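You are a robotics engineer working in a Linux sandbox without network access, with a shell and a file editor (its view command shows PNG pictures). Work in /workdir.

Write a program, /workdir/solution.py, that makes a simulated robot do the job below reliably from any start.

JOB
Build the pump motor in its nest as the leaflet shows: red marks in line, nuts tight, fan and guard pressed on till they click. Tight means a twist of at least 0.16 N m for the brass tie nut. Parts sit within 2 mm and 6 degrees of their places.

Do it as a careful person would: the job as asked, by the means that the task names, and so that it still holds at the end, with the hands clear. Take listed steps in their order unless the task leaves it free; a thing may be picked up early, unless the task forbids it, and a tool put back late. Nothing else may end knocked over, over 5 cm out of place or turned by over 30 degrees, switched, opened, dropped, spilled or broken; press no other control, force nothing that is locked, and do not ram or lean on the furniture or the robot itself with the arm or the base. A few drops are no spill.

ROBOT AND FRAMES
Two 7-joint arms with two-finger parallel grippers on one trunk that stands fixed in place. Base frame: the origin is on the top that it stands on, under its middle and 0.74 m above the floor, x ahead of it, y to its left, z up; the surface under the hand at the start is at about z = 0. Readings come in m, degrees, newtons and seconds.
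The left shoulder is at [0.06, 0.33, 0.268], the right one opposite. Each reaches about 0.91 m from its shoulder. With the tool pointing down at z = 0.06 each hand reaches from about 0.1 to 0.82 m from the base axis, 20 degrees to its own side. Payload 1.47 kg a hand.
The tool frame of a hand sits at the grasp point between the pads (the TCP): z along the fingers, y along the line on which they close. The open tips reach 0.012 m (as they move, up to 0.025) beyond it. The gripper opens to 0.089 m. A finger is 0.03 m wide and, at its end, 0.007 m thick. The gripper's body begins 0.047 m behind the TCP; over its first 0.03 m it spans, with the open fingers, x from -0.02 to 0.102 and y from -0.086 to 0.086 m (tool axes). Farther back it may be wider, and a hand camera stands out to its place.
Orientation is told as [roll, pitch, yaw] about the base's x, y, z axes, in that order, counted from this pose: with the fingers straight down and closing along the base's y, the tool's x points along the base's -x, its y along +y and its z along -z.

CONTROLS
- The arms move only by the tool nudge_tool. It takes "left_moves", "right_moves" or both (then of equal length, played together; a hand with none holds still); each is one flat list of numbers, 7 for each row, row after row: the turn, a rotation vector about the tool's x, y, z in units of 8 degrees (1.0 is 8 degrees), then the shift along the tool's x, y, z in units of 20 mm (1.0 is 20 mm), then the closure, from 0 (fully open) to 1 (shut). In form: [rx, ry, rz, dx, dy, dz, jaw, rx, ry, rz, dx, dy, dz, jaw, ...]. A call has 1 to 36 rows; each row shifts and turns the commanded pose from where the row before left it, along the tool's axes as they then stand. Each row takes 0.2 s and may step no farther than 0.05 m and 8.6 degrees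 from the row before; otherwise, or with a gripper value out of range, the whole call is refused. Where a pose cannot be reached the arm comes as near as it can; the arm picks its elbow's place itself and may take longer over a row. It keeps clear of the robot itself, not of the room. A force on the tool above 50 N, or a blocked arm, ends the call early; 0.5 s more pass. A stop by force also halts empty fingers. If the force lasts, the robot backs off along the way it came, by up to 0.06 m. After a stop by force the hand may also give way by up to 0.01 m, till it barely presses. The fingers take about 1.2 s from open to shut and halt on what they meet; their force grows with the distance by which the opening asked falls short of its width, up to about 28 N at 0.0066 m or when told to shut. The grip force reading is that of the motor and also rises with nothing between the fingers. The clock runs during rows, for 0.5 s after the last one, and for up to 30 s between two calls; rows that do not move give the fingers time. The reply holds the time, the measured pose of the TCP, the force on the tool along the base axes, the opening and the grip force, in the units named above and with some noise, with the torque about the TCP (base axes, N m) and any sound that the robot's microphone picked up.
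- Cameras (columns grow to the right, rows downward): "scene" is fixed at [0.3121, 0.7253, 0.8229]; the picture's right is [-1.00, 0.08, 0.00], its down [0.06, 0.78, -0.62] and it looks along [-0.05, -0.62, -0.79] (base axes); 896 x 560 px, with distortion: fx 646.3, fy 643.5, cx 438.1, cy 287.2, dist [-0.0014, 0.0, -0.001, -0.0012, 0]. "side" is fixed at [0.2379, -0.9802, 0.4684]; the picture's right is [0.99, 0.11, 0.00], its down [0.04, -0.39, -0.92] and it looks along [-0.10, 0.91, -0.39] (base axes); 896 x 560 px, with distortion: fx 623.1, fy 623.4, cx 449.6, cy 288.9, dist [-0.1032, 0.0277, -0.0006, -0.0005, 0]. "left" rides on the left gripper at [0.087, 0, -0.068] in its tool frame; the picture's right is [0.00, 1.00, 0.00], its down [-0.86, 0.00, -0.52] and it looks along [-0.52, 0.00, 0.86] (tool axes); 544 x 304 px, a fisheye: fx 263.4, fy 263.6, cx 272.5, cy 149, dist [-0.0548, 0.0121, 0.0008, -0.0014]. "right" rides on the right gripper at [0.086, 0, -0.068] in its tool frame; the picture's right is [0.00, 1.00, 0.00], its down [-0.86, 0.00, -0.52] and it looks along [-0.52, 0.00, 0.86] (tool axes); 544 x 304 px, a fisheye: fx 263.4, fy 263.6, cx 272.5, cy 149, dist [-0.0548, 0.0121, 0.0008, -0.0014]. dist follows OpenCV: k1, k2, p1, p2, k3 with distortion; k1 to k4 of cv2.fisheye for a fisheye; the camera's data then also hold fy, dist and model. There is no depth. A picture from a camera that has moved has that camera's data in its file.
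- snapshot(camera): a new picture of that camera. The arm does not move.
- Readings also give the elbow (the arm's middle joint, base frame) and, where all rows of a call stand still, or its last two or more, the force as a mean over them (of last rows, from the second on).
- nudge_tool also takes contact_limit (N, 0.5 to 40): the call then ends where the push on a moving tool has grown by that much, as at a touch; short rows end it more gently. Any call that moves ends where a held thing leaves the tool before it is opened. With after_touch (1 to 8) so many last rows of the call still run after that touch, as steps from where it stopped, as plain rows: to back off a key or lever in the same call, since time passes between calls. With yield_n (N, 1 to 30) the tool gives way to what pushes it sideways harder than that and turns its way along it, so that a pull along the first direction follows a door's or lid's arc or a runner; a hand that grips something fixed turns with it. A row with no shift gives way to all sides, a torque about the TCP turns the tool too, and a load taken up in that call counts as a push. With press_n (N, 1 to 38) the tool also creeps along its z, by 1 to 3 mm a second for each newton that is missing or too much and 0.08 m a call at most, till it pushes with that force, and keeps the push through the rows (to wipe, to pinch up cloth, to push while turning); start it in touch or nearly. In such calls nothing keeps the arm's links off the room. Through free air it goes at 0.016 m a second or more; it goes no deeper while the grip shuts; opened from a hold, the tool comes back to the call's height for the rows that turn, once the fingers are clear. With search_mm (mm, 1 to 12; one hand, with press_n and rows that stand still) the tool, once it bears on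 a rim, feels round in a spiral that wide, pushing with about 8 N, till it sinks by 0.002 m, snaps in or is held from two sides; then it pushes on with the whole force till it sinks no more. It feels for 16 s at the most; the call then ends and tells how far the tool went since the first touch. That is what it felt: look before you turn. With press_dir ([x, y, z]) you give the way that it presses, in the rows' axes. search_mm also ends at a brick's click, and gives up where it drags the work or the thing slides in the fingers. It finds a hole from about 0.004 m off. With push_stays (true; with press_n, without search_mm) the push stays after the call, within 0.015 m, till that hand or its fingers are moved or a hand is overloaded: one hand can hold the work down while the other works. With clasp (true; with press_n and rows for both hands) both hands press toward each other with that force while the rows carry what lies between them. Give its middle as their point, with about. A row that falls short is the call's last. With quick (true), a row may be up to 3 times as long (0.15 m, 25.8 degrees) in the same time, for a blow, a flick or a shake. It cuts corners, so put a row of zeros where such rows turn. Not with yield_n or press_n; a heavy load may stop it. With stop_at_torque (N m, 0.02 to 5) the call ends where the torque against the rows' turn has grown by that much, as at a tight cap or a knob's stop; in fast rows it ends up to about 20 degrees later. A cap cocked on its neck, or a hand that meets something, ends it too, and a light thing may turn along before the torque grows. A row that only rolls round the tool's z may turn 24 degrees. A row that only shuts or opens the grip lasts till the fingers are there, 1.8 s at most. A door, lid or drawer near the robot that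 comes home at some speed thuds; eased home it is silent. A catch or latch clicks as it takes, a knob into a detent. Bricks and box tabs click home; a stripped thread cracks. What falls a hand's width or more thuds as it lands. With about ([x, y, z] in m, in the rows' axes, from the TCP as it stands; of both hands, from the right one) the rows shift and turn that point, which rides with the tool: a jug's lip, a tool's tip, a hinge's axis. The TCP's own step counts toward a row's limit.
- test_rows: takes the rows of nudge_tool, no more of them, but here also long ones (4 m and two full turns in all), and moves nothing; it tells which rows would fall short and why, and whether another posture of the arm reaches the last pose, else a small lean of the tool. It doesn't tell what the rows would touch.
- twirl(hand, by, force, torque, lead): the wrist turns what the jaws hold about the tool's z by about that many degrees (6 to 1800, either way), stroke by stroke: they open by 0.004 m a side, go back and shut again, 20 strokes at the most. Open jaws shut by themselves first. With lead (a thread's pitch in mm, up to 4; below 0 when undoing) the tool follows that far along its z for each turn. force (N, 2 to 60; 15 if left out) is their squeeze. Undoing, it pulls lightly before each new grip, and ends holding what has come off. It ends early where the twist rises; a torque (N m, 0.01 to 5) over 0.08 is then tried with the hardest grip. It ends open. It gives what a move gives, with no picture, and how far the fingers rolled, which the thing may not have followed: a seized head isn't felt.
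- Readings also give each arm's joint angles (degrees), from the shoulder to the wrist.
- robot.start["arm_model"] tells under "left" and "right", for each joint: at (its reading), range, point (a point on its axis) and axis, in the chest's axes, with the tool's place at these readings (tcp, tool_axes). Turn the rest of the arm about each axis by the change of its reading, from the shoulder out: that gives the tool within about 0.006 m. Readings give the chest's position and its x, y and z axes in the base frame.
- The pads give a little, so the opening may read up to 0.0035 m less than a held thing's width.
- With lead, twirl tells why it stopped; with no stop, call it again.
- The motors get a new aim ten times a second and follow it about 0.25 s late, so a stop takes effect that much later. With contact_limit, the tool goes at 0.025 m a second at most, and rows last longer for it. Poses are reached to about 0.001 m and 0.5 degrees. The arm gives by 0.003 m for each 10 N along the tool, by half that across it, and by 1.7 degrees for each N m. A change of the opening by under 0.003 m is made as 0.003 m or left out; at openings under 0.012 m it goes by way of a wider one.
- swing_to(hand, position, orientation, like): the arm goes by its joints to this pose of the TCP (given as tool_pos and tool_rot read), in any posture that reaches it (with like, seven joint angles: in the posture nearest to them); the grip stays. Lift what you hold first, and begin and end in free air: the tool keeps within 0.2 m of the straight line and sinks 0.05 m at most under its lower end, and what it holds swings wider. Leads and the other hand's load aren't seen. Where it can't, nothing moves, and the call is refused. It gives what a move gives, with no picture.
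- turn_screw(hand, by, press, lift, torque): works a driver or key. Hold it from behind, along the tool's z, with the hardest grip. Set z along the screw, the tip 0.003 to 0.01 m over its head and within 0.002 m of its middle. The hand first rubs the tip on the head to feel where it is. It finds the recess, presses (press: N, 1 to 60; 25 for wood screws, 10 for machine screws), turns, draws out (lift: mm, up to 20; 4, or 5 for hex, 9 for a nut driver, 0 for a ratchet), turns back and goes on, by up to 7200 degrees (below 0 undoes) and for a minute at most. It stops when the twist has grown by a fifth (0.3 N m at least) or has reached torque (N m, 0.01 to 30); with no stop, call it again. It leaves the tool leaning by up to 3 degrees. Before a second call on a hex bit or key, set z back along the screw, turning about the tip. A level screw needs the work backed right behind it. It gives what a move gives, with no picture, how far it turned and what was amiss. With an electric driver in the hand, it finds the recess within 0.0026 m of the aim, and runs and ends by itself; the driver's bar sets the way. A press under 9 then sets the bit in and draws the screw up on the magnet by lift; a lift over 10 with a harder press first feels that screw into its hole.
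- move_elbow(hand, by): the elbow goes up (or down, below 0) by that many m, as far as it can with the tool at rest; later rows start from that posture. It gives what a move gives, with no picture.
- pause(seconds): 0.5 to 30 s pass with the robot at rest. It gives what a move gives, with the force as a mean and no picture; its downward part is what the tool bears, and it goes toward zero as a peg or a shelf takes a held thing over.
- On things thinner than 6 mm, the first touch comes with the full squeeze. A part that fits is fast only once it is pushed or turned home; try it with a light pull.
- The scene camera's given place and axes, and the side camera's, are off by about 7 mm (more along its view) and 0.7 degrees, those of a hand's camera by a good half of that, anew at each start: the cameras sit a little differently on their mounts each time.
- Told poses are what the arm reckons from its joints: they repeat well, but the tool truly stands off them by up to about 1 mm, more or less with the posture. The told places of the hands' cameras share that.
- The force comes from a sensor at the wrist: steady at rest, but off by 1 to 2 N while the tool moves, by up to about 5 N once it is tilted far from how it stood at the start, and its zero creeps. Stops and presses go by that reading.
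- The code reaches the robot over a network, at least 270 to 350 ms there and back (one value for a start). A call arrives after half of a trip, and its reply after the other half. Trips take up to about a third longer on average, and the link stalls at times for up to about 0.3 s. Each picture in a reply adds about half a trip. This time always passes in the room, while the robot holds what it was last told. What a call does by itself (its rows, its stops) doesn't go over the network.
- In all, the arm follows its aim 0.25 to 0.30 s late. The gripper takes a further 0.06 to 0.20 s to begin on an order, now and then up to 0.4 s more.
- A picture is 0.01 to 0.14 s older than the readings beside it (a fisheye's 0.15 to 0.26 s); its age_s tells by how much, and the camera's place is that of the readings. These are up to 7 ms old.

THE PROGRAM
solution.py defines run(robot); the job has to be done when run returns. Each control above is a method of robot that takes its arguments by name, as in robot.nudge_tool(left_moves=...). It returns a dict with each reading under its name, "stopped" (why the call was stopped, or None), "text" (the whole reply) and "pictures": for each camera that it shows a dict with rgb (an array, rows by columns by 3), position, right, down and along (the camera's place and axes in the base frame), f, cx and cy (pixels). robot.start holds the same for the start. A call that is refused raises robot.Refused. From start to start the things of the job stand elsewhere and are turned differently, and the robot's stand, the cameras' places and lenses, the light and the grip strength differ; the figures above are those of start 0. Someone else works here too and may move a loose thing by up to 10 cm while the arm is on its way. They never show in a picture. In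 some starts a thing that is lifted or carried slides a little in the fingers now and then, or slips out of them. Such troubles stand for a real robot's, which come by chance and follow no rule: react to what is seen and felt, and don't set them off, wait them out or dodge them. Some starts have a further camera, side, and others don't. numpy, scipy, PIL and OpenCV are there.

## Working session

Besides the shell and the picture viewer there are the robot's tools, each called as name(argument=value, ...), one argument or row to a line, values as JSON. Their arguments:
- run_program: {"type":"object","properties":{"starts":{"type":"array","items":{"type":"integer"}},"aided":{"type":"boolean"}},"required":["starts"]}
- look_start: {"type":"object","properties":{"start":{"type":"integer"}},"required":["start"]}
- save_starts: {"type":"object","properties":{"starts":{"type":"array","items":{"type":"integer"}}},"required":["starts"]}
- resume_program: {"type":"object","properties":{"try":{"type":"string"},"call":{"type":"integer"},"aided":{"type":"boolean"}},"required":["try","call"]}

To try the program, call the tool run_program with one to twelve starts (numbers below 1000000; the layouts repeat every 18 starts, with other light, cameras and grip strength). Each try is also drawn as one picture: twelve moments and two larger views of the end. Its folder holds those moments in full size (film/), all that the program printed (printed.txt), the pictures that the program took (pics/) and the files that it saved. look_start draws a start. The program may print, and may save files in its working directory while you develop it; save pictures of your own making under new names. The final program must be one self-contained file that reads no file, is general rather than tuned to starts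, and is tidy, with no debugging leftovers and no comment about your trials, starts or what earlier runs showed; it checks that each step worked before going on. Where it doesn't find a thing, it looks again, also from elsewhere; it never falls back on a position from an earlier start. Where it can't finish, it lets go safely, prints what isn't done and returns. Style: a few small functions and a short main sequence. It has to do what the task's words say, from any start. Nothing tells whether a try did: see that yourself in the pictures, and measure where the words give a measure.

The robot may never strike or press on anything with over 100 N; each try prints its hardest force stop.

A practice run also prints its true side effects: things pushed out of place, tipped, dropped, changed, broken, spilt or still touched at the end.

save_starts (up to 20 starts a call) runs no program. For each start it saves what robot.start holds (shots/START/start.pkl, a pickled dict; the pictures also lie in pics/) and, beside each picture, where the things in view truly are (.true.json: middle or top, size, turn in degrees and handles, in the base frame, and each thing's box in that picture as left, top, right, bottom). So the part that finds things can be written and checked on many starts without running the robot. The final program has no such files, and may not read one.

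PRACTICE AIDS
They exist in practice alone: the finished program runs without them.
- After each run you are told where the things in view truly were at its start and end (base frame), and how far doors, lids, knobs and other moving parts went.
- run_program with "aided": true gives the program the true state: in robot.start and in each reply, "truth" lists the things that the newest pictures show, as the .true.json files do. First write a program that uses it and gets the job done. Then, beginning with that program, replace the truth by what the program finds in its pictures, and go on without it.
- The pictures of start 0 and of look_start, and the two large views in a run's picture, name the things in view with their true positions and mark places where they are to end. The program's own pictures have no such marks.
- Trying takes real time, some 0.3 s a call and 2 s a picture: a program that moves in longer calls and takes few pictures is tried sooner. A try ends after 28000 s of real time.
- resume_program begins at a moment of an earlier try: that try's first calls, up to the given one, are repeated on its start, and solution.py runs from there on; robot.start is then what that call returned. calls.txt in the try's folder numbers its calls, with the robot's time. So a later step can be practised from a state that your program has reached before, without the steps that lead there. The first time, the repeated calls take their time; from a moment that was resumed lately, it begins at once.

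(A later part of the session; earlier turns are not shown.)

```bash
cd /workdir; for k in 75 82 83 86 87 88; do echo "-- $k"; grep "^OVER\|^TAKEN\|^PRINT\|^INSPECT\|^LOCATED" runs/023_start$k/log.txt | cut -c1-110; done; grep -h -B2 "left the tool" runs/023_start8[127]/log.txt | cut -c1-170 | grep "^[0-9]"
```

```text
-- 75
INSPECT nut [0.146 0.359] 1.86 nut [146.0 359.1 0.0] y0 t0 ERR 0.0,0.1,0.0
LOCATED nut [146.0 359.1 0.0] y0 t0 ERR 0.0,0.1,0.0
OVER nut left rank 1 lean -20 heading 15 crowd 0.0
TAKEN left nut [184.1 371.3 132.5] y-0 t0 ERR 1.1,0.3,0.5
OVER nut left rank 0 lean 0 heading -57 crowd 0.0
TAKEN left nut [260.5 29.3 134.6] y18 t0 ERR 0.5,-0.7,0.6
PRINT done
-- 82
INSPECT space [-0.044 -0.064] 1.69 space [-42.8 -66.1 0.0] y0 t0 ERR 0.2,-0.1,0.0
LOCATED space [-42.8 -66.1 0.0] y0 t0 ERR 0.2,-0.1,0.0
OVER space right rank 1 lean -15 heading -120 crowd 0.0
TAKEN right space [-44.0 -67.2 131.9] y-0 t0 ERR 0.0,-0.2,-0.1
OVER space right rank 0 lean 0 heading 45 crowd 0.0
TAKEN right space [341.1 -50.8 134.8] y-105 t0 ERR -0.9,0.2,-0.2
PRINT STOPPED the brass spacer slipped out of the fingers 0
-- 83
INSPECT nut [0.032 0.244] 1.90 nut [33.3 243.7 -0.0] y-0 t0 ERR 0.3,0.7,-0.0
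LOCATED nut [33.3 243.7 -0.0] y-0 t0 ERR 0.3,0.7,-0.0
OVER nut left rank 1 lean -20 heading -105 crowd 0.0
TAKEN left nut [22.1 204.9 132.7] y-0 t0 ERR 0.1,-1.1,0.7
OVER nut left rank 0 lean 0 heading -45 crowd 0.0
TAKEN left nut [320.6 70.0 132.9] y60 t0 ERR 0.6,0.0,-0.1
PRINT done
-- 86
INSPECT black [0.351 0.201] 0.52 black [314.0 314.0 0.0] y0 t0 ERR -37.0,113.0,0.0
INSPECT black [0.053 0.252] 1.72 black [54.3 251.1 0.0] y0 t0 ERR 0.3,0.1,0.0
LOCATED black [54.3 251.1 0.0] y0 t0 ERR 0.3,0.1,0.0
OVER nut right rank 0 lean 0 heading -45 crowd 0.01
TAKEN right nut [42.7 139.5 134.3] y-0 t0 ERR -0.3,0.5,0.3
PRINT done
-- 87
INSPECT nut [ 0.001 -0.414] 1.93 nut [-0.4 -414.3 -0.0] y0 t0 ERR 0.6,-0.3,-0.0
LOCATED nut [-0.4 -414.3 -0.0] y0 t0 ERR 0.6,-0.3,-0.0
OVER nut right rank 1 lean -15 heading -120 crowd 0.0
PRINT Trying again: the fingers didn't close on the brass tie nut.
OVER nut right rank 1 lean -20 heading -75 crowd 0.0
PRINT Trying again: the brass tie nut lies otherwise than it seemed.
OVER nut right rank 1 lean -8 heading 179 crowd 0.01
PRINT Trying again: the brass tie nut lies otherwise than it seemed.
OVER nut right rank 1 lean -18 heading -163 crowd 0.0
PRINT Trying again: the brass tie nut lies otherwise than it seemed.
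OVER nut right rank 1 lean -40 heading -101 crowd 0.0
TAKEN right nut [-22.2 -446.0 133.8] y4 t0 ERR -0.2,1.0,0.8
OVER nut right rank 0 lean 0 heading 65 crowd 0.0
PRINT Trying again: the brass tie nut slipped out of the fingers.
INSPECT nut [ 0.199 -0.03 ] 1.59 nut [213.4 -35.0 -0.1] y-0 t0 ERR -0.6,1.0,-0.1 truetilt 180 c[0.214, -0.036,
LOCATED nut [213.4 -35.0 -0.1] y-0 t0 ERR -0.6,1.0,-0.1 truetilt 180 c[0.214, -0.036, 0.007]
OVER nut right rank 0 lean 0 heading 60 crowd 0.0
TAKEN right nut [214.2 -33.9 132.5] y-0 t0 ERR 1.2,1.1,-0.5 truetilt 180 c[0.213, -0.035, 0.14]
PRINT STOPPED the brass tie nut slipped out of the fingers 0
-- 88
INSPECT space [-0.084  0.046] 1.39 space [-85.0 45.3 0.0] y0 t0 ERR 0.0,0.3,0.0
LOCATED space [-85.0 45.3 0.0] y0 t0 ERR 0.0,0.3,0.0
OVER space left rank 1 lean 25 heading -75 crowd 0.01
TAKEN left space [-124.4 108.4 132.9] y0 t0 ERR -0.4,-0.6,-0.1
OVER space left rank 0 lean 0 heading -53 crowd 0.0
TAKEN left space [339.5 -50.2 133.5] y22 t0 ERR 0.5,-0.2,0.5
PRINT done
301 601.5 nudge r  p[396.1 -76.9 29.4] r[-0.2 0.0 -150.0] F[-0.29 -0.3 0.19] g20.3  
302 603.1 nudge r  p[396.8 -77.5 69.4] r[-0.2 0.0 -150.0] F[-0.3 -0.2 -0.3] g20.3  
303 604.8 nudge r  p[396.7 -77.1 126.1] r[-0.2 0.2 -150.0] F[0.0 -0.2 0.4] g0.0  stopped in row 5 (right hand): the held thing left the tool; the commanded pose is now th
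322 633.9 nudge r contact=5 p[396.5 -78.9 29.8] r[0.2 0.2 -149.9] F[-0.1 -0.2 0.3] g36.9  
323 635.8 nudge r  p[396.5 -78.9 29.9] r[0.1 0.2 -149.9] F[-0.2 -0.13 0.32] g20.3  
324 637.6 nudge r  p[396.7 -77.6 69.5] r[0.2 0.2 -149.9] F[-0.1 -0.2 0.1] g0.0  stopped in row 3 (right hand): the held thing left the tool; the commanded pose is now the
358 693.8 nudge r  p[210.5 40.2 115.1] r[-0.4 -0.1 -59.2] F[-0.1 0.0 0.6] g28.9  
359 695.8 nudge r  p[210.2 40.4 116.4] r[-0.3 0.0 -59.3] F[-0.05 0.03 1.77] g0.0  
360 697.1 nudge r stop_at=0.175 p[209.6 39.9 116.1] r[-0.2 0.0 -75.7] F[0.0 0.2 3.2] g0.0  stopped in row 3 (right hand): the held thing left the tool; the commanded pose
150 257.1 nudge r  p[340.4 -50.1 165.8] r[-0.2 -0.3 -135.2] F[-0.08 -0.02 -0.27] g15.9  
151 snap right asidespace
152 259.9 nudge r contact=10 p[340.3 -50.2 126.8] r[-0.2 -0.4 -135.2] F[0.0 -0.3 0.1] g0.0  heard: thud | stopped in row 9 (right hand): the held thing left the tool; the
173 282.7 nudge r  p[199.5 -28.4 29.7] r[0.1 -0.2 -115.4] F[-0.26 -0.13 -0.08] g20.8  
174 284.2 nudge r  p[199.0 -29.0 69.7] r[0.1 -0.2 -115.4] F[0.1 -0.3 -0.4] g20.8  
175 285.7 nudge r  p[199.3 -29.9 118.9] r[0.1 0.1 -115.3] F[-0.1 -0.5 -0.5] g0.0  stopped in row 4 (right hand): the held thing left the tool; the commanded pose is now t
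200 test every row is in reach
201 325.1 swing r  p[225.3 -7.7 164.2] r[-0.1 -0.2 -81.9] F[-0.2 0.0 0.1] g0.0 q[60 -16 3 144 1 52 -36] heard: thud | stopped (right hand): the held thing left the tool; 
```

```bash
cd /workdir && wc -l src/* && cat src/p0* src/p3_* 
```

```text
  102 src/p0_head.py
  162 src/p1_view.py
  124 src/p2_fit.py
  212 src/p3_parts.py
  123 src/p3z_rec.py
  222 src/p4_arm.py
  277 src/p5_cell.py
  200 src/p6_see.py
  189 src/p7_plan.py
  313 src/p8_do.py
 1924 total
"""Builds the pump motor in its nest, part by part, as the leaflet shows."""
import copy
import functools
import itertools
import re
from dataclasses import dataclass, field, replace

import cv2
import numpy as np
from numpy.linalg import inv, norm
from scipy import ndimage
from scipy.spatial.transform import Rotation

MM = 0.001
UP = np.array([0.0, 0.0, 1.0])


class Mishap(Exception):
    """Something went otherwise than planned; the step can be tried again."""


class Trouble(Exception):
    """The job can't go on."""


# ---------------------------------------------------------------- geometry

def turn(axis, degrees):
    """The rotation by so many degrees about a unit axis."""
    return cv2.Rodrigues(np.radians(degrees) * np.asarray(axis, float))[0]


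def wrap(degrees, period=360.0):
    return (degrees + period / 2) % period - period / 2


def direction(degrees):
    return np.array([np.cos(np.radians(degrees)), np.sin(np.radians(degrees)), 0.0])


def bearing(vector):
    return float(np.degrees(np.arctan2(vector[1], vector[0])))


def apart(a, b):
    """The distance of two points as seen from above."""
    return float(np.hypot(a[0] - b[0], a[1] - b[1]))


def frame(position=(0, 0, 0), axes=np.eye(3)):
    pose = np.eye(4)
    pose[:3, :3], pose[:3, 3] = axes, position
    return pose


def upright(position, yaw=0.0):
    return frame(position, turn(UP, yaw))


def shifted(pose, shift):
    return frame(pose[:3, 3] + shift, pose[:3, :3])


def backed(pose, distance):
    return pose @ frame([0, 0, -distance])


def carry(pose, points):
    """Points of a frame, told in the frame that its pose is given in. Many poses give many sets of points."""
    origin = pose[:3, 3] if pose.ndim == 2 else pose[:, None, :3, 3]
    return np.asarray(points, float) @ pose[..., :3, :3].swapaxes(-1, -2) + origin


def motions(values):
    """Many poses from shifts (mm) and rotation vectors (degrees)."""
    poses = np.tile(np.eye(4), (len(values), 1, 1))
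    poses[:, :3, :3], poses[:, :3, 3] = Rotation.from_rotvec(values[:, 3:], degrees=True).as_matrix(), values[:, :3] * MM
    return poses


def lattice(x=(0,), y=(0,), z=(0,), roll=(0,), pitch=(0,), yaw=(0,)):
    """The poses for all combinations of these shifts (mm) and turns (degrees)."""
    return motions(np.array(list(itertools.product(x, y, z, roll, pitch, yaw)), float))


def yaw_of(pose):
    return bearing(pose[:3, 0])


def tilt_of(pose):
    return float(np.degrees(np.arccos(np.clip(pose[2, 2], -1, 1))))


def lean_of(up):
    """The pitch of a hand from the way up as told in its own frame."""
    return float(np.degrees(np.arctan2(up[0], -up[2])))


def tool_pose(position, heading, pitch=0.0):
    """Fingers down, the camera toward the heading, the fingers pitched toward the camera."""
    return frame(position, turn(UP, heading) @ turn([0, 1, 0], -pitch) @ np.diag([1.0, -1.0, -1.0]))


# ---------------------------------------------------------------- the parts and their places

ANY_WAY = tuple(range(0, 360, 15))
ACROSS_STUDS = (90, 270)


def tube(colour, radii, heights, at=(0, 0)):
    return *at, *radii, *heights, colour


@dataclass(eq=False)
class Kind:
    """A kind of part, in mm, in a frame at its foot: x toward the red marks, y along the studs."""
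    name: str
    tubes: list             # upright tubes that fill it out: x, y, inner and outer radius, bottom, top, colour
    outline: np.ndarray     # its sharp edges as seen from above
    width: float            # between the pads
    tips: float             # the height of the fingertips on it
    band: tuple             # the heights between which the pads can hold it
    ledge: float = -99      # the top of a wider portion that the fingers have to stay above
    middle: float = 0       # x of the point between the pads
    headings: tuple = ANY_WAY
    period: int = 0         # the turn after which it looks the same; 0 if it is round
    reversible: bool = False
    hole: int = SHADOW      # the colour that shows through it
    rest: np.ndarray = field(default_factory=frame)     # how it lies on the bench

    @property
    def height(self):
        return max(each[5] for each in self.tubes) * MM

    @property
    def radius(self):
        return max(np.hypot(x, y) + outer for x, y, _, outer, *_ in self.tubes) * MM

    def skin(self):
        """Points on the outside of its tubes, at most about 8 mm apart."""
        return MM * np.array([np.array([x, y, z]) + outer * direction(degrees)
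                              for x, y, _, outer, bottom, top, _ in self.tubes
                              for z in np.linspace(bottom, top, 2 + int((top - bottom) / 12))
                              for degrees in np.arange(0, 360, 90 if outer < 6 else 30 if outer < 18 else 15)])

    def tipped(self, tilt):
        """The ways in which it may lie on the bench with its axis at a tilt."""
        turns = [turn([0, 1, 0], tilt) @ turn(UP, spin) for spin in range(0, self.period if tilt < 180 else 0, 90) or [0]]
        return [frame(-np.min(self.skin @ axes[2]) * UP, axes) for axes in turns]

    @property
    def standing(self):
        """Its usual way of lying, and ways of leaning on something."""
        return [self.rest] + self.tipped(30)

    @property
    def any_way(self):
        return self.standing + self.tipped(90) + ([] if self.reversible else self.tipped(180))


def rims(z, *radii):
    return np.concatenate([rim(radius, z) for radius in radii])


def ring(name, radii, colours, height, tips, hole=SHADOW):
    tubes = [tube(colour, pair, (0, height)) for colour, pair in zip(colours, itertools.pairwise(radii))]
    return Kind(name, tubes, rims(height, *radii), 2 * radii[-1], tips, (0, height), reversible=True, hole=hole)


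SHIELD = Kind(
    "end shield",
    [tube(METAL, (0, 31), (0, 22))] + [tube(METAL, (0, radius), (0, top), (0, side * y)) for side in (1, -1)
                                       for radius, top, y in ((11, 10, 33), (11.5, 10, 42), (3, 77, 44))],
    np.concatenate([rims(22, 31, 28.8), rim(24.9, 18), rims(16, 16, 14), rim(6.8, 6),
                    mirrored(edge((11, 34), (11, 50), 10), edge((8, 53), (3, 53), 10), signs=ALL_ROUND)]),
    width=62, tips=11, band=(4, 22), headings=ACROSS_STUDS, period=180)
BEARING = ring("black-sealed bearing", (5, 7.6, 10.4, 12.7), (METAL, BLACK, METAL), 8, tips=2.8)
STATOR = Kind(
    "stator", [tube(BLACK, (17, 28), (8, 38.2)), tube(COPPER, (19.3, 24), (0, 46.5))],
    np.concatenate([rim(27.9, 38.2), rims(47, 19.3, 22.1)]), width=56, tips=20, band=(8, 38), reversible=True)
ROTOR = Kind(
    "rotor", [tube(METAL, (0, 15.2), (13, 39)), tube(METAL, (0, 5), (0, 105))], np.concatenate([rim(15.15, 39), rim(4.7, 105)]),
    width=10, tips=83, band=(45, 105), ledge=44)
SPACER = ring("brass spacer", (5.2, 7.85), (BRASS,), 15, tips=8)
CRANKCASE = Kind(
    "crankcase",
    [tube(METAL, (9, 31), (0, 28))] + [tube(METAL, radii, heights, (x, side * y)) for side in (1, -1) for radii, heights, x, y in (
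        ((0, 10), (16, 28), 0, 32), ((3.1, 10.5), (16, 28), 0, 43.5), ((0, 2), (17, 25), -33, 17.3), ((0, 2), (17, 25), -40, 17.3),
        ((0, 3), (17, 45), -46.4, 16.5), ((0, 3), (17, 45), -46.4, 11), ((0, 3), (17, 38), -46.4, 3.5))],
    np.concatenate([rims(28, 28.7, 16, 14), rim(9, 21), mirrored(
        rim(31.1, 28, span=(0, 65)), rim(31.1, 28, span=(112, 140)), rim(3.1, 28, middle=(0, 44)),
        edge((10, 33), (10, 50), 28), edge((7, 53), (-7, 53), 28), edge((-10, 50), (-10, 33), 28),
        edge((-30, 15.5), (-42, 15.5), 25), edge((-28, 19), (-42, 19), 25), edge((-48.8, 0), (-48.8, 7), 38),
        edge((-43.6, 0), (-43.6, 7), 38), edge((-49, 18), (-49, 9), 45), edge((-43.8, 9), (-43.8, 18), 45),
        edge((-44, 19.2), (-49, 19.2), 45))]),
    width=80, tips=17, band=(14, 28), middle=-9, headings=ACROSS_STUDS, period=360)
NUT = Kind(
    "brass tie nut", [tube(BRASS, (2.8, 10.3), (3, 14)), tube(BRASS, (2.8, 7), (0, 3))], rims(14, 10.3, 2.8),
    width=20.6, tips=4, band=(3, 14))
ECCENTRIC = Kind(
    "eccentric",
    [tube(BLACK, (0, radius), (1, 8), (x, side * y)) for side in (1, -1)
     for radius, x, y in ((9, 9, 12), (9, 14, 5), (7, 1, 10))]
    + [tube(BLACK, (4.8, 13), (1, 8), (-1, 0)), tube(METAL, (6, 10), (8, 16), (-3, 0)), tube(METAL, (4.8, 7), (0, 16))]
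    + [tube(RED, (0, 2.3), (1, 8.5), (x, 0)) for x in (18.5, 22)],
    np.concatenate([rim(10, 16, middle=(-3, 0)), rim(4.8, 16), mirrored(
        rim(24, 8, span=(0, 62)), edge((8.8, 21.4), (-6, 13), 8), *(edge((x, 2), (x + 5, 2), 8.3) for x in (17, 17.8, 18.6)))]),
    width=20, tips=9.5, band=(9, 16), ledge=8, middle=-3, period=360)
RED_BEARING = ring("red-sealed bearing", (9.9, 12, 14, 15.75), (METAL, RED, METAL), 8, tips=2.5, hole=SHADE)
ROD = Kind(
    "piston rod",
    [tube(METAL, (16.7, 19.3), (0, 8))] + [tube(METAL, (0, 4.6), (1, 7), (x, 0)) for x in (-23, -30, -37, -44, -51)]
    + [tube(COPPER, (0, 2.7), (4 - half, 4 + half), (-57, y)) for y, half in ((-14, 9), (-7, 15), (0, 17), (7, 15), (14, 9))],
    np.concatenate([rim(19.2, 8, span=(-155, 155)), rim(16.7, 8), mirrored(
        edge((-22, 4.6), (-50, 4.6), 7), edge((-54.2, 0), (-54.2, 5), 20.7), edge((-59.6, 5), (-59.6, 0), 20.7))]),
    width=39, tips=2.2, band=(0, 8), headings=(0, 180), period=360, reversible=True, hole=SHADE,
    rest=frame(3.3 * MM * UP, turn([0, 1, 0], 9.6)))
COLLAR = ring("blue collar", (5, 10.9), (BLUE,), 10, tips=2.5)
FAN = Kind(
    "fan", [tube(METAL, (4.75, 24.4), (0, 14))],
    rims(14, 24.4, 22.4, 10, 4.75), width=48.8, tips=4, band=(0, 14), reversible=True)
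GUARD = Kind(
    "guard",
    [tube(BLACK, (25.2, 31.9), (51, 54.4)), tube(BLACK, (0, 11.9), (51, 66))]
    + [tube(BLACK, radii, (51, 52.8)) for radii in ((15.3, 17.3), (20.4, 22.3))]
    + [tube(BLACK, (0, 3), (0, 52), 30 * direction(degrees)[:2]) for degrees in range(45, 360, 90)],
    np.concatenate([rims(54.4, 31.9, 25.2), rim(11.9, 66),
                    mirrored(edge((10.5, 8.4), (18.5, 16.4), 53), edge((16.4, 18.5), (8.4, 10.5), 53), signs=ALL_ROUND)]),
    width=24, tips=56, band=(55, 66), ledge=54.4, period=90, hole=SHADE)


@dataclass(eq=False, frozen=True)
class Thing:
    """A part and where it is."""
    kind: Kind
    pose: np.ndarray

    @property
    def position(self):
        return self.pose[:3, 3]

    @property
    def centre(self):
        return carry(self.pose, self.kind.height / 2 * UP)

    @property
    def flipped(self):
        return Thing(self.kind, self.pose @ frame(sum(self.kind.band) * MM * UP, turn([1, 0, 0], 180)))

    @property
    def levelled(self):
        return Thing(self.kind, upright(self.position * [1, 1, 0], yaw_of(self.pose)) @ self.kind.rest)

    @property
    def aslant(self):
        """By how many degrees it is off its usual way of lying."""
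        return float(np.degrees(np.arccos(np.clip(self.pose[2, :3] @ self.kind.rest[2, :3], -1, 1))))

    @property
    def plain(self):
        """Whether it lies on the bare bench in its usual way."""
        return self.aslant < 3.5 and self.position[2] - self.kind.rest[2, 3] < 2 * MM

    def balls(self):
        return np.column_stack([carry(self.pose, self.kind.skin), np.full(len(self.kind.skin), 2 * MM)])

    def cylinders(self):
        """Upright cylinders round it: x, y, radius, bottom, top."""
        tilt, rows = np.radians(tilt_of(self.pose)), []
        for x, y, _, outer, bottom, top, _ in self.kind.tubes:
            count = 1 + int((top - bottom) * np.sin(tilt) / 8)
            length = (top - bottom) / count
            half = length / 2 * abs(np.cos(tilt)) + outer * np.sin(tilt)
            for z in bottom + length * (np.arange(count) + 0.5):
                at = carry(self.pose, np.array([x, y, z]) * MM) / MM
                rows.append((*at[:2], np.hypot(outer, length / 2 * np.sin(tilt)), at[2] - half, at[2] + half))
        return np.array(rows) * MM


@dataclass(eq=False)
class Step:
    """A step of the leaflet. Places are in mm, in the frame of the motor on the bench."""
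    kind: Kind
    place: tuple            # of the part's foot when it is home
    entry: float            # the height of its foot where it first meets the motor
    drop: float = 0         # how far short of home the fingers let it go
    headings: tuple = ANY_WAY

    @property
    def seat(self):
        return upright(np.array(self.place) * MM)


NUT_STEPS = [Step(NUT, (0, y, 78), 87, drop=6.5) for y in (44, -44)]
ECCENTRIC_STEP = Step(ECCENTRIC, (0, 0, 80), 122)
STEPS = [
    Step(SHIELD, (0, 0, 10), 18, headings=ACROSS_STUDS),
    Step(BEARING, (0, 0, 21), 26, drop=2.3, headings=ACROSS_STUDS),
    Step(STATOR, (0, 0, 18), 32, headings=ACROSS_STUDS),
    Step(ROTOR, (0, 0, 17), 54),
    Step(SPACER, (0, 0, 56), 122, drop=2),
    Step(CRANKCASE, (0, 0, 51), 72),
    *NUT_STEPS,
    Step(BEARING, (0, 0, 72), 122, drop=4.3),
    ECCENTRIC_STEP,
    Step(RED_BEARING, (-3, 0, 88), 96),
    Step(ROD, (-3, 0, 88), 97),
    Step(COLLAR, (0, 0, 96), 122),
    Step(FAN, (0, 0, 106), 122),
    Step(GUARD, (0, 0, 74), 82),
]
```

```bash
cd /workdir && cat src/p8*
```

```text
# ---------------------------------------------------------------- handling parts

NUT_TORQUE, LEAST_TORQUE = 0.24, 0.165
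PITCH = 1 * MM
NUT_RUN = 1800          # degrees that stop a nut short of its ear; drawn down on one side alone, the crankcase would cock
FOLDED_ELBOW = 177      # degrees beyond which the robot can't twirl
PLATE_WIDTH = 0.043     # of the eccentric


def enter(cell, way):
    """Brings a hand to the first pose of a way, if it can follow all of it."""
    arm, poses = way.arm, [*way.poses, way.goal]
    if not (cell.make_way(arm, way.joints) and arm.may_follow(way.joints, poses)
            and cell.travel(arm, way.gate, way.joints) and arm.can_follow(poses, 0.03)):
        return False
    arm.descend(poses[:1])
    return True


def reach_over(cell, wanted):
    """Brings an open hand high over a part, or else over a neighbour that may be in the way. Returns that and its taking."""
    for thing in sorted(cell.things, key=lambda thing: apart(thing.centre, wanted.centre)):
        for taking in itertools.islice(takings(cell, thing), 150 * (apart(thing.centre, wanted.centre) < 0.13)):
            if abs(taking.way.arm.asked_gap - approach_gap(thing.kind)) > MM:
                taking.way.arm.open_to(approach_gap(thing.kind))
            if enter(cell, taking.way):
                return thing, taking
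    raise Trouble(f"no hand can get at the {wanted.kind.name}")


def take(cell, wanted):
    """Grips a part, or a neighbour that is in its way, and lifts it."""
    thing, taking = reach_over(cell, wanted)
    arm, kind, planned, bend = taking.way.arm, thing.kind, taking.way.goal, taking.way.poses[-1]
    cell.spoilt.append((arm, planned))
    views = [cell.screen(arm.look(), thing)]
    thing = confirm(cell, thing, judge(views, taking.thing))
    arm.descend([bend])
    views.append(cell.screen(arm.look(), thing))
    thing = confirm(cell, thing, measure(views if judge(views[1:], thing)[0] > 0.6 else views[1:], thing))
    pose = (fit_part(views[1:], thing, 2, 0.2, 0.05)[1] if thing.plain else thing).pose @ taking.grasp
    if norm(pose[:3, 3] - planned[:3, 3]) > 8 * MM or np.abs(pose - planned).max() > 0.15 or thing.plain != taking.thing.plain:
        raise Mishap(f"the {kind.name} lies otherwise than it seemed")
    back = bend[:3, 3] - planned[:3, 3]
    arm.way = [point + pose[:3, 3] - planned[:3, 3] for point in [bend[:3, 3], *arm.way]]
    if not arm.move(shifted(pose, back * 0.01 / norm(back)), 5 * MM, contact_limit=5)["stopped"]:
        arm.move(pose, 2.5 * MM, contact_limit=5)
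    if arm.off(pose) < 3 * MM:
        arm.grip()
    if not -4 * MM < arm.gap - kind.width * MM < 3 * MM:
        arm.open_to(approach_gap(kind))
        raise Mishap(f"the fingers didn't close on the {kind.name}")
    held = inv(arm.pose) @ pose @ inv(taking.grasp)
    held[1, 3] = inv(taking.grasp)[1, 3]
    cell.things.remove(thing)
    cell.spoilt.pop()
    arm.held, arm.source = Thing(kind, held), replace(taking.way, goal=arm.pose)
    arm.withdraw()
    return taking


def set_aside(cell, arm):
    """Sets the held part down on a bare spot, or else where it came from."""
    for way, thing in itertools.islice(puttings(cell, arm), 30):
        arm.withdraw()
        if enter(cell, way):
            cell.screen(arm.look())
            if cell.crowding(thing.balls) == 0:
                break
    else:
        way, thing = arm.source, Thing(arm.held.kind, arm.source.goal @ arm.held.pose)
        arm.withdraw()
        if not enter(cell, way):
            raise Trouble(f"there is no spot for the {thing.kind.name}")
    arm.descend([way.poses[-1], shifted(way.goal, 0.014 * UP)])
    for _ in range(2):
        if arm.pose[2, 3] > way.goal[2, 3] + 2.5 * MM:
            arm.move(shifted(way.goal, -5 * MM * UP), 0.8 * MM, contact_limit=3)
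    arm.open_to(approach_gap(thing.kind))
    if thing.plain:
        cell.things.append(thing.levelled)
    else:
        cell.lost.append(thing)
    arm.withdraw()


def line_up(cell, ways):
    """Brings a hand over the motor, which it measures, as well as what it holds. Returns the arm and its pose at the goal."""
    way = next((way for way in itertools.islice(ways, 12) if enter(cell, way)), None)
    if way is None:
        raise Mishap("the hand can't get over the motor")
    arm, place, views = way.arm, inv(cell.motor) @ way.goal, [way.arm.look()]
    arm.descend(way.poses[1:])
    views.append(arm.look())
    if arm.held:
        thought, load = arm.load, sight_load(views, arm.load)
        place, arm.held = place @ arm.held.pose @ inv(load.pose) @ arm.pose, Thing(load.kind, inv(arm.pose) @ load.pose)
        if np.abs(load.balls - thought.balls).max() > 4.5 * MM:
            raise Mishap(f"the {load.kind.name} slid in the fingers")
    first, second = (sight_motor(cell, view, arm.held)[1] for view in views)
    cell.motor = upright((first + second)[:3, 3] * [0.5, 0.5, 0], yaw_of(first + second))
    return arm, cell.motor @ place


def reach_in(cell, step, grasps, gap):
    """Lowers an open hand round a part that is home, with one of some grasps. Returns the arm."""
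    ways = (way for arm in sorted(cell.arms, key=lambda arm: arm.parked) for grasp in grasps
            for way in itertools.islice(fittings(cell, step, arm, Thing(step.kind, inv(grasp))), 3))
    arm, pose = line_up(cell, ways)
    arm.open_to(gap)
    arm.descend([frame([*pose[:2, 3], arm.pose[2, 3]], pose[:3, :3]), shifted(pose, 0.012 * UP)])
    if arm.move(pose, 2 * MM, rest=2, contact_limit=4)["stopped"] and arm.off(pose) > 2.5 * MM:
        raise Mishap(f"the fingers can't get round the {step.kind.name}")
    return arm


def step_back(cell, arm):
    """Takes the empty hand off the motor, and a picture of it on the way."""
    arm.withdraw(but=1)
    cell.shown = arm.look()
    arm.withdraw()


def insert(arm, step, home):
    """Lowers the held part to its seat, feeling for the way in where it catches."""
    def at(height):
        return shifted(home, (height - step.place[2]) * MM * UP)

    def short():
        return (arm.pose[2, 3] - home[2, 3]) / MM - step.drop

    hover, deepest = arm.pose[2, 3], step.place[2] + step.drop - 4
    arm.way.insert(0, np.r_[home[:2, 3], hover])
    for height, row in ((step.entry + 6, 5), (step.entry + 4, 2), (step.entry - 6, 1), (deepest, 1.2)):
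        if height >= deepest and arm.move(at(height), row * MM, rest=2, contact_limit=4)["stopped"]:
            break
    if short() > 2.5:
        arm.nudge(arm.still(3), press_n=8, search_mm=3)
        arm.way[0][:2] = arm.pose[:2, 3]
    if short() > 2.5:
        raise Mishap(f"the {step.kind.name} stuck {short():.0f} mm short of its seat")


def stroke_nut(arm, start, degrees):
    """Turns a nut in short strokes about a pose of the hand. Tells whether it became tight."""
    for count in range(round(degrees / 120)):
        arm.open_to(NUT.width * MM + 0.008)
        arm.move(start @ upright([0, 0, count * PITCH / 3], -60))
        arm.grip()
        if arm.move(start @ upright([0, 0, (count + 1) * PITCH / 3], 60), stop_at_torque=LEAST_TORQUE + 0.01)["stopped"]:
            return True
    return False


def screw_on(cell, arm, degrees, **options):
    """Turns the nut between the fingers, by short strokes where the arm has no room to twirl. Tells whether it became tight."""
    start, arm.held, text = arm.pose, None, "no room" * bool(arm.joints[3] > FOLDED_ELBOW)
    while degrees > 30 and not text:
        reply = cell.call("twirl", hand=arm.name, by=degrees, force=15, lead=PITCH / MM, **options)
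        degrees, text = degrees - max(abs(reply["fingers rolled"]), 100), reply["text"].partition("stopped")[2]
    reached = re.search(r"at about ([\d.]+) N m", text)
    if "no room" in text:
        tight = stroke_nut(arm, start, degrees)
    else:
        tight = float(reached[1]) > LEAST_TORQUE if reached else "rose to the torque" in text
    arm.open_to(NUT.width * MM + 0.01)
    return tight


def tighten(cell, step):
    """Tightens a nut that has been run down. Tells whether it is tight."""
    arm = reach_in(cell, step, [grasp_of(NUT, tool_pose([0, 0, 0], 0)[:3, :3], [])], approach_gap(NUT))
    tight = screw_on(cell, arm, 900, torque=NUT_TORQUE)
    arm.withdraw()
    return tight


def align_marks(cell, step):
    """Turns the eccentric by the corners of its plate till the red marks are in line. Tells whether they are."""
    for bound in (2.5, 2.5, 3, 4):
        angle = mark_angle(cell, cell.shown)
        if abs(angle) < bound:
            return True
        spin = float(np.clip(angle, -12, 12))
        grasps = [upright([0, 0, 0], spin) @ backed(tool_pose([0.018, 0, 0.004], heading), tip_reach(PLATE_WIDTH))
                  for heading in (0, 180)]
        arm = reach_in(cell, step, grasps, PLATE_WIDTH + 0.0055)
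        arm.open_to(PLATE_WIDTH - 0.003)
        arm.move(cell.motor @ upright([0, 0, 0], -spin) @ inv(cell.motor) @ arm.pose, rest=2)
        arm.open_to(PLATE_WIDTH + 0.0055)
        step_back(cell, arm)
    return False


def press_on(cell, arm, clicks):
    """Presses the held part on till it has clicked: in the grip, or else with the fingertips on its top."""
    kind, top = arm.held.kind, arm.load.position[2] + arm.held.kind.height
    if cell.clicks == clicks:
        arm.rise(-0.016, 0.5 * MM, contact_limit=27)
    for force in (32, 40):
        if cell.clicks == clicks:
            arm.open_to(max(arm.gap, kind.width * MM + 0.006) if arm.held else arm.asked_gap)
            arm.rise(top + 0.012 + tip_reach(0.014) - arm.pose[2, 3], 0.01)
            arm.open_to(0.014)
            arm.rise(-0.008, 0.002, contact_limit=4)
            arm.rise(-0.015 - force * 0.3 * MM, 0.8 * MM, contact_limit=force)
    if cell.clicks == clicks:
        raise Trouble(f"the {kind.name} doesn't click")


def fit(cell, step):
    """Brings a part home. Tells whether it could be taken for that."""
    taking = take(cell, whereabouts(cell, step.kind))
    if taking.rank != DIRECT or taking.thing.kind is not step.kind:
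        return False
    arm, clicks = taking.way.arm, cell.clicks
    insert(arm, step, line_up(cell, fittings(cell, step, arm, arm.held))[1])
    if step.kind is NUT:
        screw_on(cell, arm, NUT_RUN)
    elif step.kind in (FAN, GUARD):
        press_on(cell, arm, clicks)
    if arm.held:
        arm.open_to(step.kind.width * MM + 0.006)
    step_back(cell, arm)
    if not (seated(cell, cell.shown, step) or seated(cell, arm.look(), step)):
        raise Trouble(f"the {step.kind.name} doesn't sit right")
    cell.built.append(Thing(step.kind, cell.motor @ step.seat))
    return True


def lay_flat(cell, step):
    """Takes up a part that leans on something else. Tells whether it lies flat."""
    thing = whereabouts(cell, step.kind)
    return thing.aslant < 12 or not take(cell, thing)


def clear_nest(cell, step):
    """Takes up a part that the motor would keep the hands from by the time of its step. Tells whether there is none."""
    whereabouts(cell, step.kind)
    later = copy.copy(cell)
    later.built = [Thing(each.kind, cell.motor @ each.seat) for each in STEPS[:STEPS.index(step)]]
    later.things = [thing for thing in cell.things if any(thing.kind is each.kind for each in STEPS[len(later.built):])]
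    near = [thing for thing in cell.things if thing.kind is step.kind and apart(thing.centre, cell.nest[:3, 3]) < BY_THE_NEST]
    return not any(take(cell, thing) for thing in near if not any(takings(later, thing, DIRECT)))


def free_hands(cell):
    """Brings the hands up and sets down what they hold."""
    for arm in cell.arms:
        arm.withdraw()
        if arm.held:
            set_aside(cell, arm)


def persist(cell, action, step):
    """Repeats an action till it has worked."""
    cell.refused, cell.doubts = [], 0
    for _ in range(14):
        try:
            free_hands(cell)
            if action(cell, step):
                return
        except (Mishap, cell.robot.Refused) as mishap:
            print(f"Trying again: {mishap}.")
    raise Trouble(f"the {step.kind.name} can't be handled")


def take_stock(cell, survey):
    """Finds every part, the tall ones first. Moves those that lean on something or stand too near the nest."""
    survey += filter(None, (cell.look_at(spot, 0.145) for spot in carry(cell.nest, SURVEY)))
    for step in sorted(STEPS, key=lambda step: -step.kind.height):
        thing = locate(cell, step.kind, survey)
        persist(cell, lay_flat, step)
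        for view in survey:
            view.hide(thing.cylinders, 5 * MM)
        if thing not in cell.things:
            survey += filter(None, [cell.look_at(thing.centre)])
    for step in STEPS[1:]:
        persist(cell, clear_nest, step)


def assemble(cell, step):
    """Does a step of the leaflet. The nuts are tightened once both are on; what goes on the eccentric may turn it."""
    persist(cell, fit, step)
    if step is NUT_STEPS[-1]:
        for each in NUT_STEPS:
            persist(cell, tighten, each)
    if step.kind in (ECCENTRIC, RED_BEARING, ROD, COLLAR):
        persist(cell, align_marks, ECCENTRIC_STEP)


def clear_hands(cell):
    """Sets down what is still held and parks the arms."""
    try:
        free_hands(cell)
        for arm in cell.arms if cell.motor is not None else ():
            arm.parked = arm.parked or any(cell.travel(arm, *spot) for spot in cell.parkings(arm))
    except (Mishap, Trouble, cell.robot.Refused) as trouble:
        print(f"The hands are not clear: {trouble}.")


def run(robot):
    cell = Cell(robot)
    try:
        find_nest(cell)
        take_stock(cell, calibrate_cameras(cell))
        for step in STEPS:
            assemble(cell, step)
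        print("The pump motor is built.")
    except (Trouble, Mishap, robot.Refused) as trouble:
        print(f"Stopped: {trouble}. Not fitted: {', '.join(step.kind.name for step in STEPS[len(cell.built):])}.")
    clear_hands(cell)
```

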